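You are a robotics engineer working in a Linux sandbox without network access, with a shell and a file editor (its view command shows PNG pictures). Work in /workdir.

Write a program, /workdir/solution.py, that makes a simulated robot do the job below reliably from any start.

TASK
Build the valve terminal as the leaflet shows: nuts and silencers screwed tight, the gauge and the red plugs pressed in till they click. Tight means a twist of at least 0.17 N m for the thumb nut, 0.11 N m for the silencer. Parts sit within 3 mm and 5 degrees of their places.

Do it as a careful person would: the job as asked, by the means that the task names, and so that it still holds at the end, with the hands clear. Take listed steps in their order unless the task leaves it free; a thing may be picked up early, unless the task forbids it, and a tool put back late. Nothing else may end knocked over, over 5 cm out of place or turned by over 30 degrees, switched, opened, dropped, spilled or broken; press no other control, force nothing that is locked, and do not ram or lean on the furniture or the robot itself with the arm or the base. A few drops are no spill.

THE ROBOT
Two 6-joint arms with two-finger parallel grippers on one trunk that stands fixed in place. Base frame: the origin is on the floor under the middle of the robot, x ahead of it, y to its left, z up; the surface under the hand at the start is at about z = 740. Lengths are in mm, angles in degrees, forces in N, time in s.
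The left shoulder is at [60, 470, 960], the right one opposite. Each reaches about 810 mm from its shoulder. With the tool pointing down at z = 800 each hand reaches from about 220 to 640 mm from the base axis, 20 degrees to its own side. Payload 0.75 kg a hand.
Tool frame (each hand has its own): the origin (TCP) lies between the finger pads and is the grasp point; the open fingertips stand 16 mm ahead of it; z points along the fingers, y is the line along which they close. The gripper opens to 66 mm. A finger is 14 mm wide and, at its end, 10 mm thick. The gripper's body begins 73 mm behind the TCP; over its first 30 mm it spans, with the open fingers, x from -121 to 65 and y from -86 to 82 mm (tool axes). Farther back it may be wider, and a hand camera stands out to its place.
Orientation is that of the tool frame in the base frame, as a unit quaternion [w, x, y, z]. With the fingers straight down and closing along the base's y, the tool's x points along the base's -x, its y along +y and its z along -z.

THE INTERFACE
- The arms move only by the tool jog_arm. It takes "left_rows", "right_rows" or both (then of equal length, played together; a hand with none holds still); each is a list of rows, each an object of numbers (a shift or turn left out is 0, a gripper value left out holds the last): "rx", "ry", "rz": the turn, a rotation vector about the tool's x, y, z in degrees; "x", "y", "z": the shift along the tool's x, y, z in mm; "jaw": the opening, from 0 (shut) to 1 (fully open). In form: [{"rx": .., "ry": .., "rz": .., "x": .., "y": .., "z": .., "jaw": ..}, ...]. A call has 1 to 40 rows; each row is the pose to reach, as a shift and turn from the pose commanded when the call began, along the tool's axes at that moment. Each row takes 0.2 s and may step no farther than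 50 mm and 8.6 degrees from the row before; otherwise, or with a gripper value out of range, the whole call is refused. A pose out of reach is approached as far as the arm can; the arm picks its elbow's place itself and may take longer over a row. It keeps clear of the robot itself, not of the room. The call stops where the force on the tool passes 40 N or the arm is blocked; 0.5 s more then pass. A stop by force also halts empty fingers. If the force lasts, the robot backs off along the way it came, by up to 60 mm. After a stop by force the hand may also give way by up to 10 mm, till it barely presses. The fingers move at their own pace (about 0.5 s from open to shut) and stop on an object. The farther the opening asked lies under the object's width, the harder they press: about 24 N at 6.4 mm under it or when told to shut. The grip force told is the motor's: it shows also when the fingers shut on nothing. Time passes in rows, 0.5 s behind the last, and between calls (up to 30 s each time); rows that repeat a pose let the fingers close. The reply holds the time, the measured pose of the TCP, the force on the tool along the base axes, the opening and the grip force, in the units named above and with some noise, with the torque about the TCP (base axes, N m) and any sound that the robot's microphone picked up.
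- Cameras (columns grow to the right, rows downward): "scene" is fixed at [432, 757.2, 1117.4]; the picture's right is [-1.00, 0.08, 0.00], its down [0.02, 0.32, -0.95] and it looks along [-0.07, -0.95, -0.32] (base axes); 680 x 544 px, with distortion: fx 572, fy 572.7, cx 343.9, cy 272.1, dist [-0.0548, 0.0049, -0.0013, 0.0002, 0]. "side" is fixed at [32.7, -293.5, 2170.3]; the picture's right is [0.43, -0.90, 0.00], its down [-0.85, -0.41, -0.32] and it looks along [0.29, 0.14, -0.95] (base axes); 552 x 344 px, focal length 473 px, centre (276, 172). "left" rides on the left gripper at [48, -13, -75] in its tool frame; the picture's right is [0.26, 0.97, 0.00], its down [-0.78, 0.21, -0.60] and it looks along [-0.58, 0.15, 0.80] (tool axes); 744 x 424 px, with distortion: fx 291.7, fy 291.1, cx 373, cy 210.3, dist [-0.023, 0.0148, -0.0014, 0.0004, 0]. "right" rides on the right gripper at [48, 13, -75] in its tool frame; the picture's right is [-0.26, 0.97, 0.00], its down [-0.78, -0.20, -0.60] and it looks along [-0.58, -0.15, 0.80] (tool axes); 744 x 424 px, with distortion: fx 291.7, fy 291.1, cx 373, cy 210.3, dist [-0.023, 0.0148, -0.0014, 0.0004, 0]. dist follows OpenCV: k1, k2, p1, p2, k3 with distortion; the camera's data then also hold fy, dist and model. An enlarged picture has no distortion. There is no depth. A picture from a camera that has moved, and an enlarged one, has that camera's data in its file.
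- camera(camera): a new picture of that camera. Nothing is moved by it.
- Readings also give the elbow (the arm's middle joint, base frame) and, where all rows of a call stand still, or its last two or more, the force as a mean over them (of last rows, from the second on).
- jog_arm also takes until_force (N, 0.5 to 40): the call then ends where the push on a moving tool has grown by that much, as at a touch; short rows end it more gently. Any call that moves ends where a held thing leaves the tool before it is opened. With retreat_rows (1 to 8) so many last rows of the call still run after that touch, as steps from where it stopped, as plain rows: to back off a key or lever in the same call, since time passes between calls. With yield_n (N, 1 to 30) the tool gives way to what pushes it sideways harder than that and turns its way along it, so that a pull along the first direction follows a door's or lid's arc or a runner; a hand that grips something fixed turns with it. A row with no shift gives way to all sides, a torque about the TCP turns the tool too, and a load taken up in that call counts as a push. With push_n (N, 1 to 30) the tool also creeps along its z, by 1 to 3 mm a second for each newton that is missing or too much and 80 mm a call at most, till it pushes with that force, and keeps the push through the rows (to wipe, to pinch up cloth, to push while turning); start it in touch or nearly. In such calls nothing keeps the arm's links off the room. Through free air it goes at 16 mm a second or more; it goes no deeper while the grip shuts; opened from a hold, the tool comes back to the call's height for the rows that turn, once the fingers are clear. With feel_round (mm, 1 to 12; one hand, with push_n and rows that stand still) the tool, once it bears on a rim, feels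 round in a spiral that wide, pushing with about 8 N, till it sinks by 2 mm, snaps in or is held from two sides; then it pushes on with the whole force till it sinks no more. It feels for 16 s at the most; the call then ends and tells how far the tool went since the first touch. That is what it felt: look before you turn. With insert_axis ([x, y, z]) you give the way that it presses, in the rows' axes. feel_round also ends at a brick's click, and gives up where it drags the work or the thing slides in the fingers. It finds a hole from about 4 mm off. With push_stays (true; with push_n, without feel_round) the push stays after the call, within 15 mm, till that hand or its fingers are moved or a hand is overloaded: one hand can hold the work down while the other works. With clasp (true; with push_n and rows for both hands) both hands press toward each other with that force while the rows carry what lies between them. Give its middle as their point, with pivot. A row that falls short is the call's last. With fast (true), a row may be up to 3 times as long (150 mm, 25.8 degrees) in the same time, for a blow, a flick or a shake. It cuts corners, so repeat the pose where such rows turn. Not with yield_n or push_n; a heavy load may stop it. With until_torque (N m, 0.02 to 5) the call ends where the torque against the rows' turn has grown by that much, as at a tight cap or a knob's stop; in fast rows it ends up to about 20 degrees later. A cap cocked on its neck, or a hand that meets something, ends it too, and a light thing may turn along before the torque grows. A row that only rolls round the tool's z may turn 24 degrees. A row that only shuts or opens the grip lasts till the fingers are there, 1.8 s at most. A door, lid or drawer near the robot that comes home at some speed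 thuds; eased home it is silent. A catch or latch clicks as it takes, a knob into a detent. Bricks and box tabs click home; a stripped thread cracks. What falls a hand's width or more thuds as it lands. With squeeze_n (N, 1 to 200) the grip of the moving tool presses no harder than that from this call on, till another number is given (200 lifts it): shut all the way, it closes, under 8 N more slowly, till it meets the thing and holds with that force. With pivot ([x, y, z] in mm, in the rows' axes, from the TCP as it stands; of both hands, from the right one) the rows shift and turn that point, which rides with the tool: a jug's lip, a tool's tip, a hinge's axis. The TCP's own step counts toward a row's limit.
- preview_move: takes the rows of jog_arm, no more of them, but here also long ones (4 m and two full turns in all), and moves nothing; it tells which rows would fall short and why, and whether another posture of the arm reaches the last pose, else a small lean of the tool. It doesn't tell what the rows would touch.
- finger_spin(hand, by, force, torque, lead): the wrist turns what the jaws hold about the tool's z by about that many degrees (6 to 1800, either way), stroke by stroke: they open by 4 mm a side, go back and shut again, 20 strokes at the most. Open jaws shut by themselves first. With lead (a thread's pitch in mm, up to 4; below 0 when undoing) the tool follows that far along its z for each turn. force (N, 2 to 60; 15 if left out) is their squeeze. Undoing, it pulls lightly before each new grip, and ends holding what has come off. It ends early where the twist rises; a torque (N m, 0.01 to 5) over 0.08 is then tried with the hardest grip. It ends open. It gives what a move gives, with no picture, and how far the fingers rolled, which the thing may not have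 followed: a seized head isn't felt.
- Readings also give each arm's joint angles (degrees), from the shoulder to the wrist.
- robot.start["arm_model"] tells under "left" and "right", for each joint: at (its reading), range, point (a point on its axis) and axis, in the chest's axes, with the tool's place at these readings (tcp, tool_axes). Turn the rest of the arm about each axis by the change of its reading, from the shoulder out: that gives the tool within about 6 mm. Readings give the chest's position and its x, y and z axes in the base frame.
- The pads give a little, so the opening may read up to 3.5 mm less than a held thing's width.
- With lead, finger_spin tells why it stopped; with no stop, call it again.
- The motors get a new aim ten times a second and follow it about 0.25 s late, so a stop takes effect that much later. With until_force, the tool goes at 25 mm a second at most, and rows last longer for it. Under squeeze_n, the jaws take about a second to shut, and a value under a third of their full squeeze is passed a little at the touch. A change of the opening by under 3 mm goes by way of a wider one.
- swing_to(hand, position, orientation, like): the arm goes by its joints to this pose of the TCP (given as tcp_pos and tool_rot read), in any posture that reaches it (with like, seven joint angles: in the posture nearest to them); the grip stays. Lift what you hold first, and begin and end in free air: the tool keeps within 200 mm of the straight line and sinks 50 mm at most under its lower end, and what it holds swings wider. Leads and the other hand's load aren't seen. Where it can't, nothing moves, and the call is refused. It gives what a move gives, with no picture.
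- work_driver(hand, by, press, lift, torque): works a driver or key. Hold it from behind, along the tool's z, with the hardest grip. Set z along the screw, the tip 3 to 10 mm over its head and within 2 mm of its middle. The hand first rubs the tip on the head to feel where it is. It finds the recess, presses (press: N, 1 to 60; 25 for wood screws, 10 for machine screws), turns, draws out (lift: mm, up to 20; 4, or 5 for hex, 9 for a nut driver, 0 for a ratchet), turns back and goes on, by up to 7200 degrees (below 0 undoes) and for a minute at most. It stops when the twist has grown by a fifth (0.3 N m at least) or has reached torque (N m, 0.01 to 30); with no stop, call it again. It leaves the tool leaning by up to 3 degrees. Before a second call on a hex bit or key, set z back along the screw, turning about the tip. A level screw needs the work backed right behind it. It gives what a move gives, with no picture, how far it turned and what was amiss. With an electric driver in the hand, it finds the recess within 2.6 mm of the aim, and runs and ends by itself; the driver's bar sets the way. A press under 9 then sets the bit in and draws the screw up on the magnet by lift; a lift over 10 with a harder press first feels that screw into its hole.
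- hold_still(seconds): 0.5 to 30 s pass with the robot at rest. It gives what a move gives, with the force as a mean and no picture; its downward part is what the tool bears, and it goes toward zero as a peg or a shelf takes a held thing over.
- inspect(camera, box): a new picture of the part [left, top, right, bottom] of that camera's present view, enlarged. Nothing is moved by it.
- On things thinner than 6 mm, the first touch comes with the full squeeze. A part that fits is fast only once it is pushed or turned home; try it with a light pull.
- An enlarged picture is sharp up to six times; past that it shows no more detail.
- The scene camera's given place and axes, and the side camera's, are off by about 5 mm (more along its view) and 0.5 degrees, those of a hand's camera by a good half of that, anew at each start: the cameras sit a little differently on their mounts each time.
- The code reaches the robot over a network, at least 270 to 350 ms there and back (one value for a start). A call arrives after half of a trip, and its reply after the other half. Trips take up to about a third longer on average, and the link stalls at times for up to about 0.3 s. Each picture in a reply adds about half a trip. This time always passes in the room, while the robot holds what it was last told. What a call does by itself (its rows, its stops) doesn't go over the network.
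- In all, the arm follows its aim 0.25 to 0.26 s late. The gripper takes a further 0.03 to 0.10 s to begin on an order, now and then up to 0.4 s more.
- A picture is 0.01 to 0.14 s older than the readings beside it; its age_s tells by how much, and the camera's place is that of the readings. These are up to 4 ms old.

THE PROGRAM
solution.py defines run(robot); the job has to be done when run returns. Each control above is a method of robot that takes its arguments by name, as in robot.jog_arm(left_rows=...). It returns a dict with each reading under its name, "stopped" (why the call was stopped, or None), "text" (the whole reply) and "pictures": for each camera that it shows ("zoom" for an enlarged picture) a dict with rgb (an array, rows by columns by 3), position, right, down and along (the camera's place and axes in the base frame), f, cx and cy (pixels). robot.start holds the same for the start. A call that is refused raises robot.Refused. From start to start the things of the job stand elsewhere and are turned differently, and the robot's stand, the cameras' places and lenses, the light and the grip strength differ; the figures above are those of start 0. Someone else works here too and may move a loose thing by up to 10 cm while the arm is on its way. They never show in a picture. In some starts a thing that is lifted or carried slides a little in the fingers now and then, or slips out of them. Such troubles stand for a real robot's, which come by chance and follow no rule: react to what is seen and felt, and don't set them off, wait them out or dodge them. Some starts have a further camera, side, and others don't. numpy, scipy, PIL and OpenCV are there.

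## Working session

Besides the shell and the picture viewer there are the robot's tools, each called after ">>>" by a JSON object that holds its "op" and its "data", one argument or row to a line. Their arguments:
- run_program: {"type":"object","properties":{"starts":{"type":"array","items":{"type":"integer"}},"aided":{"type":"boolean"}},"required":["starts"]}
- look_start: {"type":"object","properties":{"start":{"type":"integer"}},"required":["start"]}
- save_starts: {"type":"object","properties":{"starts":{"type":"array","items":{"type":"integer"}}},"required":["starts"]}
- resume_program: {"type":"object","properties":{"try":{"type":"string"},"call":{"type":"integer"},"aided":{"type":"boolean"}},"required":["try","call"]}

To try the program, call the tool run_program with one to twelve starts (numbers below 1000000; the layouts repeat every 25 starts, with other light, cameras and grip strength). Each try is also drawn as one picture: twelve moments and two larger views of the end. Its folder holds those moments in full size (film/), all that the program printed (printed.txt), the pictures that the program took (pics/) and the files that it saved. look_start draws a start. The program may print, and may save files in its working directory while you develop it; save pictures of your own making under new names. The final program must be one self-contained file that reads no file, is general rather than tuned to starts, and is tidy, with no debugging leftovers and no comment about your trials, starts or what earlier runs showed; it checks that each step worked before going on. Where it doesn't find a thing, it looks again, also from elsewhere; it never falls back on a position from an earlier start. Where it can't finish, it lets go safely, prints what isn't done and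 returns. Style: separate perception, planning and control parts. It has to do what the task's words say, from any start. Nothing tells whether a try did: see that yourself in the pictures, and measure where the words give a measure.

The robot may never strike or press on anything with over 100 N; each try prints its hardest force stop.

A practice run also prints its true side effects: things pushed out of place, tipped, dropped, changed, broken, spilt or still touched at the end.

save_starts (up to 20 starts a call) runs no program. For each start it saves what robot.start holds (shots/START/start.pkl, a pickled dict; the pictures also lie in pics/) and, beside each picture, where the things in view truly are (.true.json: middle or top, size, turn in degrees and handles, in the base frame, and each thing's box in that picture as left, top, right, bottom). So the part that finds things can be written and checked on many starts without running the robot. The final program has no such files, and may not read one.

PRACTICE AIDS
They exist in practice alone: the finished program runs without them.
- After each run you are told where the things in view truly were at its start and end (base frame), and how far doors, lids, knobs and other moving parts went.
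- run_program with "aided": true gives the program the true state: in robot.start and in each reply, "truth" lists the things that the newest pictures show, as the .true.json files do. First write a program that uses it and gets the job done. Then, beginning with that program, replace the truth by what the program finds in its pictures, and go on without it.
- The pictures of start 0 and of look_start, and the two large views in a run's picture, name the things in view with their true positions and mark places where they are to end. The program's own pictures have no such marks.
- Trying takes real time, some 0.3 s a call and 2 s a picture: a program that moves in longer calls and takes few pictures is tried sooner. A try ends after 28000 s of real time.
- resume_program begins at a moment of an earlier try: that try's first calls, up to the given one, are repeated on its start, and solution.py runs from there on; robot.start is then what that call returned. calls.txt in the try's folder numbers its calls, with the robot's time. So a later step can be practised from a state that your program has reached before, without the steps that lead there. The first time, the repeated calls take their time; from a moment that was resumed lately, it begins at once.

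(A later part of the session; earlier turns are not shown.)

```bash
cd /workdir; cat src/80* src/60*
```

```text
# ======================================================================================
# The job
# ======================================================================================

class Job:
    """`doubtful` are the seats to look at after a trouble, and `is_stale` tells that loose parts may have moved."""

    STATION_VIEWS = ((340, 20, 0), (240, 70, 10), (230, -30, -10), (230, 45, 30), (200, 110, 0),
                     (300, -10, 15), (280, 90, -10), (260, 0, -15), (320, 45, 10))
    TABLE_VIEWS = {"left": ((350, 150, 0, -20), (400, 150, 0, -10), (450, 300, -30, -20)),
                   "right": ((250, 0, 0, -10), (400, -225, 60, -10), (400, -300, 0, -20), (400, -375, 60, -20),
                             (500, -375, 60, -20), (350, -525, 0, -20))}
    VIEW_CHANGES = ((0, 0, 0, 0), (-30, 40, -45, 12), (30, -40, 40, 8))
    ATTEMPTS, MOST_STOPS = 7, 4

    def __init__(self, robot):
        self.world = World(Calibration(robot.start))
        self.hands = {name: Hand(robot, name, self.world) for name in HANDS}
        self.doubtful = []
        self.is_stale = True

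    def _use(self, name):
        """That hand, once the other is out of its way."""
        for hand in self.hands.values():
            if hand.name != name:
                hand.park()
        return self.hands[name]

    def _use_nearer(self, step):
        seat = (self.world.station @ step.seat)[:3, 3]
        return self._use(min(HANDS, key=lambda name: np.linalg.norm(self.hands[name].arm.linkage.shoulder - seat)))

    def _calibrate(self):
        """Finds the station, and from several views of it learns where each hand truly is."""
        calibration = self.world.calibration
        for hand in self.hands.values():
            hand.arm.swing(hand.arm.joints_for(Hand.PARKING[hand.name]))
        for name in HANDS[::-1]:
            hand = self._use(name)
            for view in self.STATION_VIEWS:
                target = apply(self.world.station, (-30 if calibration.sightings else -60, 0, 0))
                hand.move_to(view_pose(calibration, name, target, *view), FULL_OPENING)
                hand.eye.shoot()
                hand.eye.station()
                if calibration.knows(name) == 5:
                    break
            if calibration.knows(name) < 3:
                raise Trouble(f"the {name} camera does not find the manifold")
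        note("calibration", calibration.values.reshape(5, 6))

    def _survey(self, kind):
        """Looks the table over, and again from elsewhere while no part of that kind is found."""
        for change in self.VIEW_CHANGES:
            views = []
            for name, places in self.TABLE_VIEWS.items():
                hand = self._use(name)
                for x, y, yaw, tilt in np.add(places, change):
                    hand.move_to(hand_pose((x, y, 1010), yaw, tilt), FULL_OPENING)
                    views.append(hand.eye.view())
            self.world.take_stock(views)
            note("stock", [(part.kind.name, *apply(part.frame, part.kind.shape.middle).round().tolist()) for part in self.world.loose])
            if self.world.loose_of(kind):
                self.is_stale = False
                return
        raise Trouble(f"no {kind.name} is to be seen")

    def _best_pick(self, plan):
        return plan.pick({name: hand.arm.tool for name, hand in self.hands.items()})

    def _take(self, plan):
        """Looks at the plan's part from near by and picks it up; returns the hand that holds it."""
        part, pick, sunk = plan.part, self._best_pick(plan), 0.0
        for _ in range(3):
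            if pick is None:
                break
            frame = self._use(pick.hand).look_at(part, pick)
            sunk = min(0.0, apply(frame, part.kind.shape.corners)[:, 2].min() - TABLE_TOP)
            note("seen", part.kind.name, pose_twist(inverse(part.frame) @ frame), sunk)
            part.frame, before = raised(frame, -sunk), pick
            pick = self._best_pick(plan)
            if pick is not None and pick.hand == before.hand and angle_between(pick.tool[:3, 0], before.tool[:3, 0]) < 35:
                break
        if pick is None:
            raise Trouble(f"the {part.kind.name} can't be grasped where it lies")
        note("pick", pick.hand, pick.cost, pose_twist(pick.grasp.tool), pick.grasp.width, pick.opening, pick.tool[:3, 3], pick.tool[:3, 2])
        hand = self._use(pick.hand)
        hand.pick_up(part, pick, raised(pick.tool, sunk))
        return hand

    def _bring(self, plan):
        """Moves the plan's part to where the plan ends, by way of stops if need be."""
        for _ in range(self.MOST_STOPS + 1):
            hand = self._take(plan)
            frame, is_seat = plan.place(hand.name, hand.grasp)
            if frame is None:
                raise Trouble(f"there is no place for the {plan.kind.name} as it is held")
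            if is_seat:
                self.doubtful = [plan.step] + ([] if BAR_STEP in self.world.seated else list(self.world.seated))
                hand.install(plan.step, inverse(plan.station) @ frame)
                return self._check(plan.step, hand)
            hand.set_down(frame)
            if plan.step is None:
                return
        raise Trouble(f"the {plan.kind.name} does not come to its seat")

    def _fill(self, step):
        """Brings the handiest part into the step's seat; a neighbour that bars all grasps is first put aside."""
        world = self.world
        if not world.astray(step) and (self.is_stale or not world.loose_of(step.kind)):
            self._survey(step.kind)
        plans = [Plan(world, part, step) for part in world.astray(step) or world.loose_of(step.kind)]
        costs = [getattr(self._best_pick(plan), "cost", np.inf) for plan in plans]
        plan = plans[int(np.argmin(costs))]
        if np.isinf(min(costs)):
            self._bring(Plan(world, world.neighbour(plan.part), None, away_from=plan.part))
            plan = Plan(world, plan.part, step)
        self._bring(plan)
        note("DONE", step)

    def _check(self, step, hand=None):
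        """Makes sure by a look that the step's part sits right."""
        (hand or self._use_nearer(step)).check_seat(step)
        if step not in self.world.seated:
            self.doubtful = [other for other in self.doubtful if other is not step]
            raise Trouble(f"{step} does not sit right")
        self.doubtful = []

    def _turn(self, step, work):
        """Does one piece of screwing on the step's part, lets go and looks at it; returns what the work does."""
        hand, self.doubtful = self._use_nearer(step), [step]
        result = work(Screwing(hand, step))
        hand.let_go(Strokes.ROOM)
        self._check(step, hand)
        return result

    def _tighten(self, step):
        world = self.world
        if step in world.turned_home:
            return
        is_tight = self._turn(step, Screwing.tighten)
        if world.seated[step] > 1.8:
            raise Trouble(f"{step} has not come down to its seat")
        world.turned_home.add(step)
        if is_tight:
            world.fast.add(step)
        note("TIGHT", step, is_tight)

    def _clamp(self):
        """Tightens the nuts only when both are nearly home, since one alone would lever the bar up."""
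        first, second = NUT_STEPS
        if first not in self.world.turned_home:
            for _ in range(3):
                if self.world.seated[first] > Screwing.WAITING_HEIGHT + 0.7:
                    self._turn(first, Screwing.run_near)
            self._turn(second, Screwing.run_home_and_ease)
        self._tighten(first)
        self._tighten(second)

    def _complete(self, step):
        """Does what is left to do of the step."""
        if step not in self.world.seated:
            self._fill(step)
        if step is NUT_STEPS[-1]:
            self._clamp()
        elif step in SILENCER_STEPS:
            self._tighten(step)

    def _review(self):
        """After a trouble: empties the hands, and finds out what is in the seats that they have been at."""
        self.is_stale = True
        for hand in self.hands.values():
            hand.get_free()
        while self.doubtful:
            self._use_nearer(self.doubtful[0]).check_seat(self.doubtful[0])
            del self.doubtful[0]

    def _insist(self, step, then_check):
        """Completes all steps up to this one and looks at some earlier ones again, starting afresh after any trouble."""
        for attempt in range(self.ATTEMPTS):
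            try:
                if attempt:
                    self._review()
                for due in STEPS[:STEPS.index(step) + 1]:
                    self._complete(due)
                for earlier in then_check:
                    self._check(earlier)
                return
            except Trouble as trouble:
                print(f"Trouble with {step}: {trouble}.")
                note("TROUBLE", step, trouble)
        raise Trouble(f"{self.ATTEMPTS} attempts at {step} have failed")

    def build(self):
        self._calibrate()
        checks = {VALVE_STEPS[-1]: VALVE_STEPS[:-1], PLUG_STEPS[-1]: [GAUGE_STEP, PLUG_STEPS[0]]}
        for step in STEPS:
            self._insist(step, checks.get(step, ()))

    def finish(self):
        """Leaves the hands empty and clear, and tells what isn't done."""
        for hand in sorted(self.hands.values(), key=lambda hand: hand.part is None):
            for _ in range(3):
                try:
                    hand.get_free()
                    hand.park()
                    break
                except Trouble as trouble:
                    print(f"Trouble while clearing up: {trouble}.")
        for step in STEPS:
            if not self.world.is_done(step):
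                print(f"Not done: {step}" + (" is in place but was not found fast." if step in self.world.seated else "."))
        if all(map(self.world.is_done, STEPS)):
            print("The valve terminal is built.")


def job(robot):
    job = Job(robot)
    try:
        job.build()
    except Trouble as trouble:
        print(f"Stopped: {trouble}.")
    job.finish()


# ======================================================================================
# Control: one arm, whose joints rest short of their aim by their friction
# ======================================================================================

class Trouble(Exception):
    """Something did not go as planned."""


def quaternion(rotation):
    x, y, z, w = Rotation.from_matrix(rotation).as_quat()
    return [float(w), float(x), float(y), float(z)]


class Arm:
    """`aim` is what the joints were last told, `joints` what they read, and `tool` is where the hand truly is.

    `way` is the direction in which each joint last moved, and `heard` gathers the sounds picked up."""

    RUN_UP = np.array([0.4, 0.7, 0.8, 0.8, 0.8, 0.8])
    STIFFNESS = np.array([1.5, 4.6, 4.0, 0.25, 0.65, 0.25])
    MOST_SHOULDER = 69.8
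    REFUSED = "refused"
    CENTRE = np.zeros(3)

    def __init__(self, robot, hand, calibration):
        self.robot, self.hand, self.calibration = robot, hand, calibration
        self.linkage = calibration.linkages[hand]
        self.heard = ""
        self.free_twists = [0.07] * 3
        self._read(robot.start)
        self.aim = self.joints
        self.way = np.ones(6)

    def _read(self, reply):
        coarse = np.delete(reply[self.hand + "_joint angles"], 2)
        fine = self.linkage.backward(read_pose(reply, self.hand), coarse)
        self.joints = coarse if np.abs(fine - coarse).max() > 1 else fine
        self.opening = reply[self.hand + "_gripper_width"]
        self.is_squeezing = reply[self.hand + "_finger_force"] > 5
        self.torque = np.array(reply[self.hand + "_wrist_torque"])
        self.heard += str(reply.get("heard") or "")

    @property
    def tool(self):
        return self.calibration.tool(self.hand, self.joints)

    def joints_for(self, tools):
        return self.calibration.joints_for(self.hand, tools)

    @property
    def roll(self):
        """The wrist's reading, counted in the way that tightens a screw."""
        return self.joints[5] * self.linkage.sense[5]

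    def roll_for(self, tool):
        return self.joints_for(tool)[5] * self.linkage.sense[5]

    @property
    def twist(self):
        """The torque against tightening, the wrist's own friction included."""
        return -self.torque @ self.tool[:3, 2]

    @property
    def friction(self):
        """The twist that shows when the wrist rolls against nothing."""
        return float(np.clip(np.median(self.free_twists), 0.04, 0.15))

    @property
    def has_clicked(self):
        """Whether a part has been heard to snap in, and not to pop out since."""
        return self.heard.rfind("snap") > self.heard.rfind("pop")

    def _lag(self, way, joints):
        """How far beyond their aim joints rest that have been rising (way 1) or falling (-1), or on average (0)."""
        reach = self.linkage.reach(joints)
        rising = np.array([-0.15, 0.002 * (reach - 330), -0.08, -0.22, -0.15, -0.2])
        falling = np.array([0.17, 0.0055 * reach, 0.8, 0.18, 0.28, 0.2])
        return (rising * (1 + way) + falling * (1 - way)) / 2

    def _within_range(self, aim):
        return np.clip(aim, [-170, -100, 16, -170, 5, -172], [170, self.MOST_SHOULDER, 172, 170, 124, 172])

    def jog(self, rows, **options):
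        """Returns why the move was stopped or refused, if it was."""
        try:
            reply = self.robot.jog_arm(**{self.hand + "_rows": rows}, **options)
        except self.robot.Refused:
            return self.REFUSED
        self._read(reply)
        return reply["stopped"]

    def _settle(self, stopped, aim):
        """Takes note of the aim with which a move ended; one that was stopped or fell short is a trouble."""
        self.aim = aim
        if stopped or np.abs(self.joints - aim).max() > 8:
            self.aim = self.joints
            self._swing_to(self.resting_aim(self.joints))
            raise Trouble(f"the {self.hand} arm did not get where it should ({stopped or 'it fell short'})")

    def _swing_to(self, aim):
        """Returns why the move was stopped or refused, if it was."""
        tool = self.linkage.forward(aim)
        try:
            reply = self.robot.swing_to(hand=self.hand, position=tool[:3, 3].tolist(),
                                        orientation=quaternion(tool[:3, :3]), like=np.insert(aim, 2, 0).tolist())
        except self.robot.Refused:
            return self.REFUSED
        self._read(reply)
        self.aim = self.joints if reply["stopped"] else aim
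        return reply["stopped"]

    def play(self, aims, opening=None):
        """Sends joint aims as rows, with more rows between those that lie far apart."""
        steps, last = [], self.aim
        for aim in map(self._within_range, aims):
            tools = [self.linkage.forward(joints) for joints in np.linspace(last, aim, 5)]
            change = 4 * np.max([np.abs(pose_twist(inverse(a) @ b)) for a, b in itertools.pairwise(tools)], axis=0)
            count = int(max(np.linalg.norm(change[:3]) / 44, np.linalg.norm(change[3:]) / 7.7,
                            np.abs(aim - last).max() / 8)) + 1
            steps += list(np.linspace(last, aim, count + 1)[1:])
            last = aim
        for first in range(0, len(steps), 40):
            back = inverse(self.linkage.forward(self.aim))
            rows = [dict(zip(("x", "y", "z", "rx", "ry", "rz"), pose_twist(back @ self.linkage.forward(aim)).tolist()))
                    for aim in steps[first:first + 40]]
            if opening is not None:
                rows[0]["jaw"] = float(np.clip(opening / FULL_OPENING, 0, 1))
            self._settle(self.jog(rows), steps[first:first + 40][-1])

    def swing(self, aim):
        """Aims at these joint angles by the robot's own means, which is more exact than rows and makes the aim known."""
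        aim = self._within_range(aim)
        stopped = self._swing_to(aim)
        if stopped == self.REFUSED:
            self.play([aim] * 2)
        else:
            self._settle(stopped, aim)

    def follow(self, path, opening=None):
        """Follows joint angles, each joint's aim leading it by its lag."""
        aims, turning_point = [], self.joints
        for joints in path:
            self.way = np.where((joints - turning_point) * self.way < -0.15, -self.way, self.way)
            turning_point = np.where((joints - turning_point) * self.way > 0, joints, turning_point)
            aims.append(joints - self._lag(self.way, joints))
        self.play(aims + aims[-1:], opening)

    def go_straight(self, tool, step=9.0):
        begin = self.tool
        change = pose_twist(inverse(begin) @ tool)
        count = int(max(np.linalg.norm(change[:3]) / step, np.linalg.norm(change[3:]) / 5)) + 1
        self.follow([self.joints_for(begin @ twist_pose(change * share)) for share in np.linspace(0, 1, count + 1)[1:]])

    def travel(self, tools, goal, opening=None):
        """Goes straight up to the first pose, along them all and straight down to the goal."""
        if tools[0, 2, 3] > self.tool[2, 3] + 4:
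            self.go_straight(tools[0])
        self.follow(self.joints_for(tools[1:]), opening)
        if tools[-1, 2, 3] > goal[2, 3] + 2:
            self.go_straight(goal)

    def _jacobian(self, tip):
        """How one degree of each joint shifts the tip (a point in the tool's frame) and turns the tool."""
        twists = self.linkage.twists(self.joints + self.calibration.offsets(self.hand))
        return adjoint(pose(-apply(self.tool, tip))) @ twists

    def arrive(self, tool, tip=CENTRE):
        """Comes to the pose with a short run-up that leaves all joints ready to go on downward.

        Waist and forearm are left ready for opposite sides, so that `steer` can go either way."""
        goal = self.joints_for(tool)
        way = np.where(self.joints_for(raised(tool, -10)) - goal < -0.05, -1.0, 1.0)
        shifts = self._jacobian(tip)[:3]
        way[:3] = -way[3] * np.sign(shifts[:, 0] @ shifts[:, 3]), 1, 1
        self.swing(goal - way * self.RUN_UP - self._lag(-way, goal))
        self.swing(goal - self._lag(way, goal))
        self.way = way
        note("arrive", self.miss(tool, tip), self.joints - goal, self.joints - self.aim)

    def miss(self, tool, tip=CENTRE):
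        """The shift of the tip and the turn that would bring the hand to the pose, in the base frame."""
        now = self.tool
        return np.r_[apply(tool, tip) - apply(now, tip), turn_vector(tool[:3, :3] @ now[:3, :3].T)]

    def height_over(self, tool, tip=CENTRE):
        return -self.miss(tool, tip)[2]

    def steer(self, tool, tip, lever):
        """Steps toward a near pose without turning any joint back. An error of yaw counts as at `lever` mm."""
        weights = np.array([1, 1, 0.4, 0.5, 0.5, np.radians(max(lever, 15))])
        steps = nnls(weights[:, None] * self._jacobian(tip) * self.way, weights * self.miss(tool, tip))[0]
        self.swing(self.aim + steps * self.way)
        note("steer", self.miss(tool, tip))

    def descend(self, tool, tip=CENTRE, lever=20.0, to=0.0, give=3.0):
        """Steers down till the tip is `to` mm above its place in that pose, or till something holds it back by `give`
        mm. Returns the height that is left."""
        height, held_back = self.height_over(tool, tip), 0.0
        for _ in range(20):
            if height < to + 0.5 or held_back > give:
                break
            wanted = max(to, height - np.clip(0.55 * (height - to), 2.2, 12))
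            self.steer(raised(tool, wanted), tip, lever)
            step, height = height - wanted, self.height_over(tool, tip)
            held_back = held_back + height - wanted if height - wanted > 0.5 * step else 0.0
        return height

    def resting_aim(self, joints):
        """The aim at which the arm stays at these joint angles and presses on nothing."""
        return joints - self._lag(0, joints)

    def relax(self):
        self.swing(self.resting_aim(self.joints))

    def lean(self, force):
        """Gets the arm ready to sink, pressing down with about that force."""
        aim = self.joints - self._lag(np.eye(6)[1], self.joints)
        self.swing(aim - np.degrees(self._jacobian(self.CENTRE)[2]) / 1000 * force / self.STIFFNESS)

    def grip(self, opening):
        self.play([self.aim] * 2, opening)

    def swivel(self, axis, angle):
        """Turns the hand about the z axis of that frame, keeping whatever push it has."""
        tools = axis @ yawed(np.linspace(0, angle, int(abs(angle) / 7) + 2)) @ inverse(axis) @ self.tool
        self.play(self.joints_for(tools) + self.aim - self.joints)

    def _rolled_aim(self, by):
        return self.aim + np.eye(6)[5] * by * self.linkage.sense[5]

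    def spin(self, by, pace, until_torque=None):
        """Rolls the hand by `pace` degrees a row; returns whether the torque stopped it."""
        rows = [{"rz": float(angle)} for angle in np.linspace(0, by, int(abs(by) / pace) + 2)[1:]]
        stopped = self.jog(rows, **({"until_torque": until_torque} if until_torque else {}))
        resisted = "torque grew" in str(stopped)
        if resisted:
            self._swing_to(self.resting_aim(self.joints))
        else:
            self._settle(stopped, self._rolled_aim(by))
            if by > 0:
                self.free_twists.append(self.twist)
        return resisted

    def wrench(self, by):
        """Rolls the hand a little further, and returns the twist that it then puts on what it holds."""
        self.swing(self._rolled_aim(by))
        return self.twist - self.friction

    def feel_in(self, force):
        """Lets the robot feel round for a hole and push the part in; returns whether it felt the part go in."""
        stopped = self.jog([{}] * 3, push_n=force, feel_round=4)
        self.aim = self.joints
        self.relax()
        return "sank" in str(stopped)
```

```bash
cd /workdir; cat src/44* src/46* src/20*
```

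```text
# ======================================================================================
# Perception: what is known of the table
# ======================================================================================

@dataclass(eq=False)
class Part:
    kind: Kind
    frame: np.ndarray


class World:
    """The station, the leaflet and the loose parts.

    `seated` tells for each step whose part is in place how far above its seat it stands. `turned_home` holds the
    steps whose parts have been screwed down, and `fast` those whose parts have clicked in or been found tight."""

    def __init__(self, calibration):
        self.calibration = calibration
        self.leaflet = None
        self.loose = []
        self.seated = {}
        self.turned_home = set()
        self.fast = set()

    @property
    def station(self):
        return self.calibration.station

    def fixtures(self, without=None):
        return ([Body(shape, self.station) for shape in (MANIFOLD, BENCH) if shape is not without]
                + [Body(step.kind.shape, self.station @ raised(step.seat, height))
                   for step, height in self.seated.items() if step is not without])

    def bodies(self, without=None):
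        """All that is known, save one shape, seated step or loose part."""
        return (self.fixtures(without) + ([] if self.leaflet is None else [Body(LEAFLET, self.leaflet)])
                + [Body(part.kind.shape, part.frame) for part in self.loose if part is not without])

    def wanted(self, kind):
        """How many parts of this kind should still lie about."""
        return sum(step.kind is kind and step not in self.seated for step in STEPS)

    def loose_of(self, kind):
        return [part for part in self.loose if part.kind is kind]

    def astray(self, step):
        """The loose parts of the step's kind that lie on its seat, though not as they should."""
        seat = apply(self.station @ step.seat, step.kind.shape.middle)
        return [part for part in self.loose_of(step.kind)
                if np.linalg.norm((apply(part.frame, part.kind.shape.middle) - seat)[:2]) < 13]

    def expect_seated(self, step):
        """Takes the step's part to be in place till a look tells otherwise."""
        self.loose = [part for part in self.loose if part not in self.astray(step)]
        self.seated.setdefault(step, step.start_height)

    def unseat(self, step, offset):
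        """The step's part is not in place: it lies at that pose in the seat's frame, or (None) somewhere else."""
        del self.seated[step]
        self.turned_home.discard(step)
        self.fast.discard(step)
        if offset is not None:
            self.loose.append(Part(step.kind, self.station @ step.seat @ offset))

    def is_done(self, step):
        return step in self.seated and (step.fixing == "set" or step in self.fast)

    def neighbour(self, part):
        """The loose part that lies closest to this one's middle."""
        middle = apply(part.frame, part.kind.shape.middle)
        return min((other for other in self.loose if other is not part), default=part,
                   key=lambda other: np.linalg.norm(apply(other.frame, other.kind.shape.corners) - middle, axis=1).min())

    def levels_under(self, eye, ray):
        """The heights of the level faces on which a thing may rest that is seen along the ray."""
        levels = []
        for solid in MANIFOLD.solids[:2] + BENCH.solids[::-1]:
            level = apply(self.station, solid.top[0])[2]
            point = apply(inverse(self.station), eye + ray * (level + 12 - eye[2]) / ray[2])[:2]
            inside = min(np.min(point - solid.top[0, :2]), np.min(solid.top[2, :2] - point))
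            levels += [level] * bool(inside > -3)
            if inside > 15:
                break
        return levels

    def take_stock(self, views):
        """Finds the leaflet and all loose parts anew."""
        found = find_leaflet(views, self.station)
        self.leaflet = self.leaflet if found is None else found
        if self.leaflet is not None:
            for view in views:
                view.add(Body(LEAFLET, self.leaflet), colours_known=False)
        self.loose = [Part(kind, frame) for kind in KINDS if self.wanted(kind)
                      for frame in find_parts(views, kind, self.wanted(kind), self.levels_under)]


class Eye:
    """What the camera on one hand tells of the station, of a loose part and of the part in the hand."""

    def __init__(self, robot, arm, world):
        self.robot, self.arm, self.world = robot, arm, world
        self.hand, self.calibration = arm.hand, world.calibration
        self.mat_colour = np.array(MAT)
        self.pictures = []

    @property
    def camera(self):
        return self.calibration.camera(self.hand, self.arm.joints)

    def _fingers(self):
        return Body(Shape(finger_solids(self.arm.opening)), self.arm.tool)

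    def shoot(self, focus=None, margin=14.0):
        """Takes a picture, and an enlarged one of the body in focus."""
        wide = Picture(self.robot.camera(camera=self.hand)["pictures"][self.hand])
        self.arm.joints = self.calibration.joints_of_picture(self.hand, wide, self.arm.joints)
        if wide.mat_colour() is not None:
            self.mat_colour = wide.mat_colour()
        self.pictures = [wide]
        if focus is not None:
            shape = focus.shape
            around = shape.middle + (shape.corners - shape.middle) * (1 + margin / shape.radius)
            pixels = wide.project(apply(inverse(self.camera) @ focus.frame, around))
            size = wide.size * np.clip(np.max(np.ptp(pixels, axis=0) / wide.size), 1 / 6, 1)
            corner = np.clip((pixels.min(0) + pixels.max(0) - size) / 2, 0, wide.size - size)
            if size[0] < 0.85 * wide.size[0]:
                box = np.r_[corner, corner + size].round().astype(int).tolist()
                self.pictures.append(Picture(self.robot.inspect(camera=self.hand, box=box)["pictures"]["zoom"]))
        for picture in self.pictures:
            picture.balance(self.mat_colour)

    def view(self):
        """A new wide picture in which to look for loose parts."""
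        self.shoot()
        view = View(self.pictures[0], self.camera)
        view.add(self._fingers(), colours_known=False)
        for body in self.world.fixtures():
            view.add(body)
        return view

    def _fit(self, shape, guess, prior, others, slack, pictures=None):
        """Fits a shape to the last pictures; `guess` and `others` are given in the base frame, the fit in the camera's."""
        back = inverse(self.camera)
        others = [Body(body.shape, back @ body.frame) for body in others + [self._fingers()]]
        fit = fit_shape(pictures or self.pictures, shape, back @ guess, prior, others, back[:3, 2], slack)
        note_fit(self, shape, back @ guess, fit, others)
        return fit

    def _fit_part(self, kind, guess, doubts, axes, others, slack):
        """The pose of a part near a guess, or None. Each doubt is tried in turn, along these axes, till one fits well."""
        into_part, best = np.kron(np.eye(2), guess[:3, :3].T @ axes), None
        for doubt in doubts:
            prior = into_part @ spread(*doubt) @ into_part.T
            fit = self._fit(kind.shape, guess, prior, others, max(slack, 2 * doubt[0]), self.pictures[::-1])
            if best is None or fit.support > best.support + 0.04:
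                best = fit
            if best.support > 0.68:
                break
        if best.support < 0.45 or best.samples < 40:
            return None
        if kind is GAUGE and best.frame[:3, 2] @ unit(best.frame[:3, 3]) < -0.3:
            best.frame = best.frame @ yawed(dial_turn(self.pictures[-1], best.frame))
        return self.camera @ best.frame

    def station(self, held=()):
        """The station's pose as the last pictures show it, or None. Each sighting improves the calibration."""
        if self.calibration.knows(self.hand):
            seen, prior = self.calibration.expect(self.hand, self.arm.joints)
        else:
            seen, prior = find_port_grid(self.pictures[0], self.camera), spread(4, 4, 8, 5, 8, 2)
            if seen is None:
                return None
        for slack in (2 * np.sqrt(prior[0, 0] + prior[1, 1]), 3):
            shift = self.camera @ seen @ inverse(self.world.station)
            others = [Body(body.shape, shift @ body.frame) for body in self.world.fixtures(without=MANIFOLD)]
            fit = self._fit(MANIFOLD, self.camera @ seen, prior, others + list(held), slack)
            seen = fit.frame
            if slack < 4 and fit.support > 0.72:
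                self.calibration.learn(self.hand, self.arm.joints, fit)
                return self.camera @ fit.frame
        return None

    def loose_part(self, part):
        """Where a loose part lies, from near by; None when it is not there."""
        self.shoot(Body(part.kind.shape, part.frame))
        frame = self._fit_part(part.kind, part.frame, [(5, 5, 1.5, 0.4, 0.4, 5), (7, 7, 4, 5, 5, 10)], np.eye(3),
                               self.world.bodies(without=part), 10)
        note_truth("loose", part.kind, frame, self)
        return frame

    def shoot_load(self, load):
        self.shoot(load, margin=18)

    def station_past(self, load):
        """The station's pose in new pictures of the held part, or else the pose that is known."""
        in_tool = inverse(self.arm.tool) @ load.frame
        self.shoot_load(load)
        station = self.station([Body(load.shape, self.arm.tool @ in_tool)])
        return self.world.station if station is None else station

    def held_part(self, kind, guess):
        """Where the last pictures show the part in the hand; None when they don't."""
        tool = self.arm.tool
        doubts = [(1.5, 0.7, 0.7 if kind.is_round else 1.5, 0.7, 2, 2), (5, 1.5, 5, 2, 10, 6)]
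        frame = self._fit_part(kind, guess, doubts, tool[:3, :3], self.world.bodies(), 3)
        if frame is not None and kind is NUT:
            # Its sides merge with the black fingers, so the picture gives its direction but not its distance.
            middle, expected = (apply(place, kind.shape.middle) for place in (frame, guess))
            ray = middle - self.camera[:3, 3]
            frame = moved(frame, ray * ((expected - middle) @ tool[:3, 2]) / (ray @ tool[:3, 2]))
        note_truth("held", kind, frame, self)
        return frame

    def seated_part(self, step):
        """The pose of the step's part in the frame of its seat; None when it isn't near where it should be."""
        place = raised(step.seat, self.world.seated[step])
        self.shoot(Body(step.kind.shape, self.world.station @ place))
        station = self.station()
        station = self.world.station if station is None else station
        doubts = [(0.4, 0.4, 2, 1.5, 1.5, 1.5), (4, 4, 6, 8, 8, 8)]
        frame = self._fit_part(step.kind, station @ place, doubts, np.eye(3), self.world.bodies(without=step), 3)
        note_truth("seat", step.kind, frame, self)
        return None if frame is None else inverse(station @ step.seat) @ frame


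# ======================================================================================
# The things of the job. A part's origin is the middle of its foot; z is up when it stands.
# The station's origin lies on the manifold's top face under the middle valve, with the ports toward -x.
# ======================================================================================

TABLE_TOP = 740.0
MANIFOLD_HEIGHT = 36.0
VALVE_PLACES = (56.0, 28.0, 0.0, -28.0, -56.0)
PORTS = (-47.0, -71.0)
PORT_TOP = 10.0
PIN_TOP = 7.5
STUDS = ((-10.0, 90.0), (-10.0, -90.0))
STUD_TOP = 53.5
EXHAUSTS = ((12.0, -140.0), (-66.0, -140.0))
GAUGE_PORT = (-27.0, -180.0)
DIAL_HEIGHT, ARC_RADIUS, ARC_ANGLE = 34.8, 13.0, 13.5
MAT_X, MAT_Y = (-130.0, 550.0), (-800.0, 360.0)

MAT, ALUMINIUM, STEEL, GREY = (98, 125, 112), (200, 200, 198), (150, 150, 140), (162, 167, 169)
DARK, BLACK, WHITE, HOLE = (68, 69, 71), (48, 48, 49), (216, 216, 214), (85, 85, 80)
BLUE, GREEN, ORANGE, RED = (64, 126, 196), (70, 152, 90), (208, 98, 66), (188, 48, 52)
BRASS, OLIVE, BRONZE, YELLOW = (164, 139, 68), (88, 102, 52), (158, 116, 68), (210, 165, 40)


def manifold_shape():
    solids = [block((-84, 34), (-204, 110), (-30, 0), ALUMINIUM),
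              block((-90, 42), (-233, 139), (-MANIFOLD_HEIGHT, -30), DARK)]
    for y in VALVE_PLACES:
        solids.append(paint(rectangle((-26, 26), (y - 10.5, y + 10.5), 0), DARK))
        solids += [paint(circle(2.2, 0.05, (x, y), 12), STEEL) for x in (2, -4, -10)]
        solids += [rod(2, (0, PIN_TOP), HOLE, (x, y), 1.2, 12) for x in (-19, 12)]
        for x in PORTS:
            solids += [rod(6.8, (0, 8), ALUMINIUM, (x, y), corners=16), rod(7.2, (8, PORT_TOP), BLUE, (x, y)),
                       paint(circle(3.3, PORT_TOP, (x, y), 16), HOLE)]
    solids += [rod(3, (0, STUD_TOP), STEEL, at, corners=16) for at in STUDS]
    solids += [paint(circle(5.2, 0, at), HOLE) for at in EXHAUSTS]
    return Shape(solids + [paint(circle(4.4, 0, GAUGE_PORT), HOLE)])


def leaflet_shape():
    """A board that leans back along x, cut into level strips."""
    rims = [rectangle((x - 96, x - 92), (-210, 210), x * 265 / 188) for x in np.linspace(0, 188, 20)]
    return Shape([Solid(low, high, WHITE) for low, high in zip(rims, rims[1:])])


def valve_shape(colour):
    return Shape([block((3.8, 27), (-10.7, 10.7), (30, 45.3), colour), block((-27, 27), (-11, 11), (0, 30), GREY),
                  block((-27.6, -27), (-10, 10), (3, 25.7), BLACK), paint(circle(2, 45.3, (20.7, 0), 12), YELLOW)])


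MANIFOLD = manifold_shape()
BENCH = Shape([block(MAT_X, MAT_Y, (-MANIFOLD_HEIGHT - 20, -MANIFOLD_HEIGHT), MAT),
               block((-32, 142), (-407, -289), (-MANIFOLD_HEIGHT, -20), GREY)])
LEAFLET = leaflet_shape()


@dataclass
class Pinch:
    """Where the pads may meet a part: the line along which they close, a point on it and the width there."""
    axis: np.ndarray
    point: tuple
    width: float


@dataclass(eq=False)
class Kind:
    """A sort of part. Its shape's first solid has the colour that gives it away.

    `ups` are its own directions that may point up when it rests, and `alike` is the turn about z
    after which it fits its seat just the same (0 for any turn)."""
    name: str
    shape: Shape
    ups: tuple
    pinches: tuple
    alike: float
    is_round: bool = False

    def rests(self):
        """Its poses at rest on a level face, with its middle over the origin."""
        frames = [pose(rotation=turn_between(up, Z)) for up in self.ups]
        return [moved(frame, -np.r_[apply(frame, self.shape.middle)[:2], apply(frame, self.shape.corners)[:, 2].min()])
                for frame in frames]


BLOCK_PINCHES = (*(Pinch(Y, (x, 0, 22), 22) for x in (0, -15, 15)), Pinch(X, (0, 0, 22), 54))


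def valve_kind(name, colour):
    return Kind(name, valve_shape(colour), (Z, Y, -Y, X, -X, np.array([0.445, 0, -0.895])),
                BLOCK_PINCHES, 360)


BLUE_VALVE = valve_kind("blue valve", BLUE)
GREEN_VALVE = valve_kind("green valve", GREEN)
ORANGE_VALVE = valve_kind("orange valve", ORANGE)
BLANK = Kind("blanking block",
             Shape([block((-27, 27), (-11, 11), (0, 30), BLACK), block((8.2, 24.2), (-8.1, 8.1), (30, 33.4), WHITE)]),
             (Z, Y, -Y, X, -X, np.array([0.096, 0, -0.995])), BLOCK_PINCHES, 360)
BAR = Kind("clamp bar",
           Shape([block((-8, 8), (-102, 102), (0, 10), BRASS)]
                 + [paint(circle(3.7, 10, (0, y)), (70, 55, 25)) for y in (90, -90)]),
           (Z, X), (Pinch(X, (0, 0, 6.2), 16), Pinch(Z, (0, 0, 5), 10)), 180)
NUT = Kind("thumb nut",
           Shape([rod(12.2, (4, 18.3), BLACK), rod(9.4, (0, 4), BLACK),
                  paint(circle(3.3, 18.3, corners=16), (8, 8, 8))]),
           (Z, X, -Z), (Pinch(Y, (0, 0, 12), 24.4), Pinch(Z, (0, 0, 9.2), 18.3)), 0, True)
SILENCER = Kind("silencer",
                Shape([rod(8.5, (22.5, 43.2), BRONZE, top_radius=6.3), rod(9.8, (7.6, 22.5), OLIVE),
                       rod(4.9, (0, 7.6), OLIVE), rod(6.3, (43.2, 45), BRONZE, top_radius=4.7)]),
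                (Z, X), (Pinch(Y, (0, 0, 17), 19.6), Pinch(Z, (0, 0, 22.5), 45)), 0, True)
GAUGE = Kind("gauge",
             Shape([rod(17.9, (17, DIAL_HEIGHT), BLACK, corners=32), rod(3.7, (0, 8), OLIVE), rod(6.4, (8, 17), OLIVE),
                    paint(circle(15.9, DIAL_HEIGHT, corners=32), WHITE)]),
             (Z, X, -Z), (Pinch(Y, (0, 0, 26), 35.8), Pinch(Z, (0, 0, 17.4), 34.8)), 360, True)
PLUG = Kind("red plug",
            Shape([rod(6, (8.8, 25.6), RED), rod(2.8, (0, 8.8), RED), rod(6, (25.6, 27), RED, top_radius=4.7)]),
            (Z, X, -Z), (Pinch(Y, (0, 0, 19), 12), Pinch(Z, (0, 0, 13.5), 27)), 0, True)
KINDS = (BLUE_VALVE, GREEN_VALVE, ORANGE_VALVE, BAR, BLANK, GAUGE, SILENCER, PLUG, NUT)


@dataclass
class Thread:
    """How far above its seat a screw's thread starts, how high on it the fingertips go, and the twist that is tight."""
    length: float
    hold: float
    twist: float
    pitch: float = 1.0


@dataclass(eq=False)
class Step:
    """One part of the leaflet: its seat in the station, how far above it the part enters, and how it is fixed."""
    kind: Kind
    where: str
    seat: np.ndarray
    entry: float
    fixing: str
    thread: Thread = None

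    def __str__(self):
        return f"the {self.kind.name} {self.where}"

    @property
    def start_height(self):
        """How far above its seat the part stands once it has been brought there."""
        return self.thread.length if self.thread else 0.0

    def sits_right(self, offset):
        """Whether a part with this pose in the seat's frame is in its seat, or on the thread to it."""
        alike = self.kind.alike
        skew = (heading(offset[:, 0]) + alike / 2) % alike - alike / 2 if alike else 0.0
        return (np.hypot(*offset[:2, 3]) < 2.5 and offset[2, 3] < self.start_height + 2
                and angle_between(offset[:3, 2], Z) < 4.5 and abs(skew) < 4.5)


VALVE_STEPS = [Step(kind, f"on place {index + 1}", pose((0, VALVE_PLACES[index], 0)), PIN_TOP, "set")
               for kind, index in ((BLUE_VALVE, 0), (GREEN_VALVE, 1), (BLUE_VALVE, 3), (ORANGE_VALVE, 4), (BLANK, 2))]
BAR_STEP = Step(BAR, "over the studs", pose((STUDS[0][0], 0, 30)), STUD_TOP - 30, "set")
NUT_STEPS = [Step(NUT, f"on the {side} stud", pose((*at, 40)), STUD_TOP - 40, "screw", Thread(6.0, 10.0, 0.17))
             for side, at in zip(("left", "right"), STUDS)]
SILENCER_STEPS = [Step(SILENCER, f"in the {side} exhaust", pose((*at, -7)), 7, "screw", Thread(4.5, 13.0, 0.11))
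                  for side, at in zip(("far", "near"), EXHAUSTS)]
GAUGE_STEP = Step(GAUGE, "in its port", pose((*GAUGE_PORT, -8)), 8, "press")
PLUG_STEPS = [Step(PLUG, f"in the {side} port of the blanked place", pose((x, 0, 1.2)), PORT_TOP - 1.2, "press")
              for side, x in zip(("far", "near"), PORTS)]
STEPS = [*VALVE_STEPS, BAR_STEP, *NUT_STEPS, *SILENCER_STEPS, GAUGE_STEP, *PLUG_STEPS]
```

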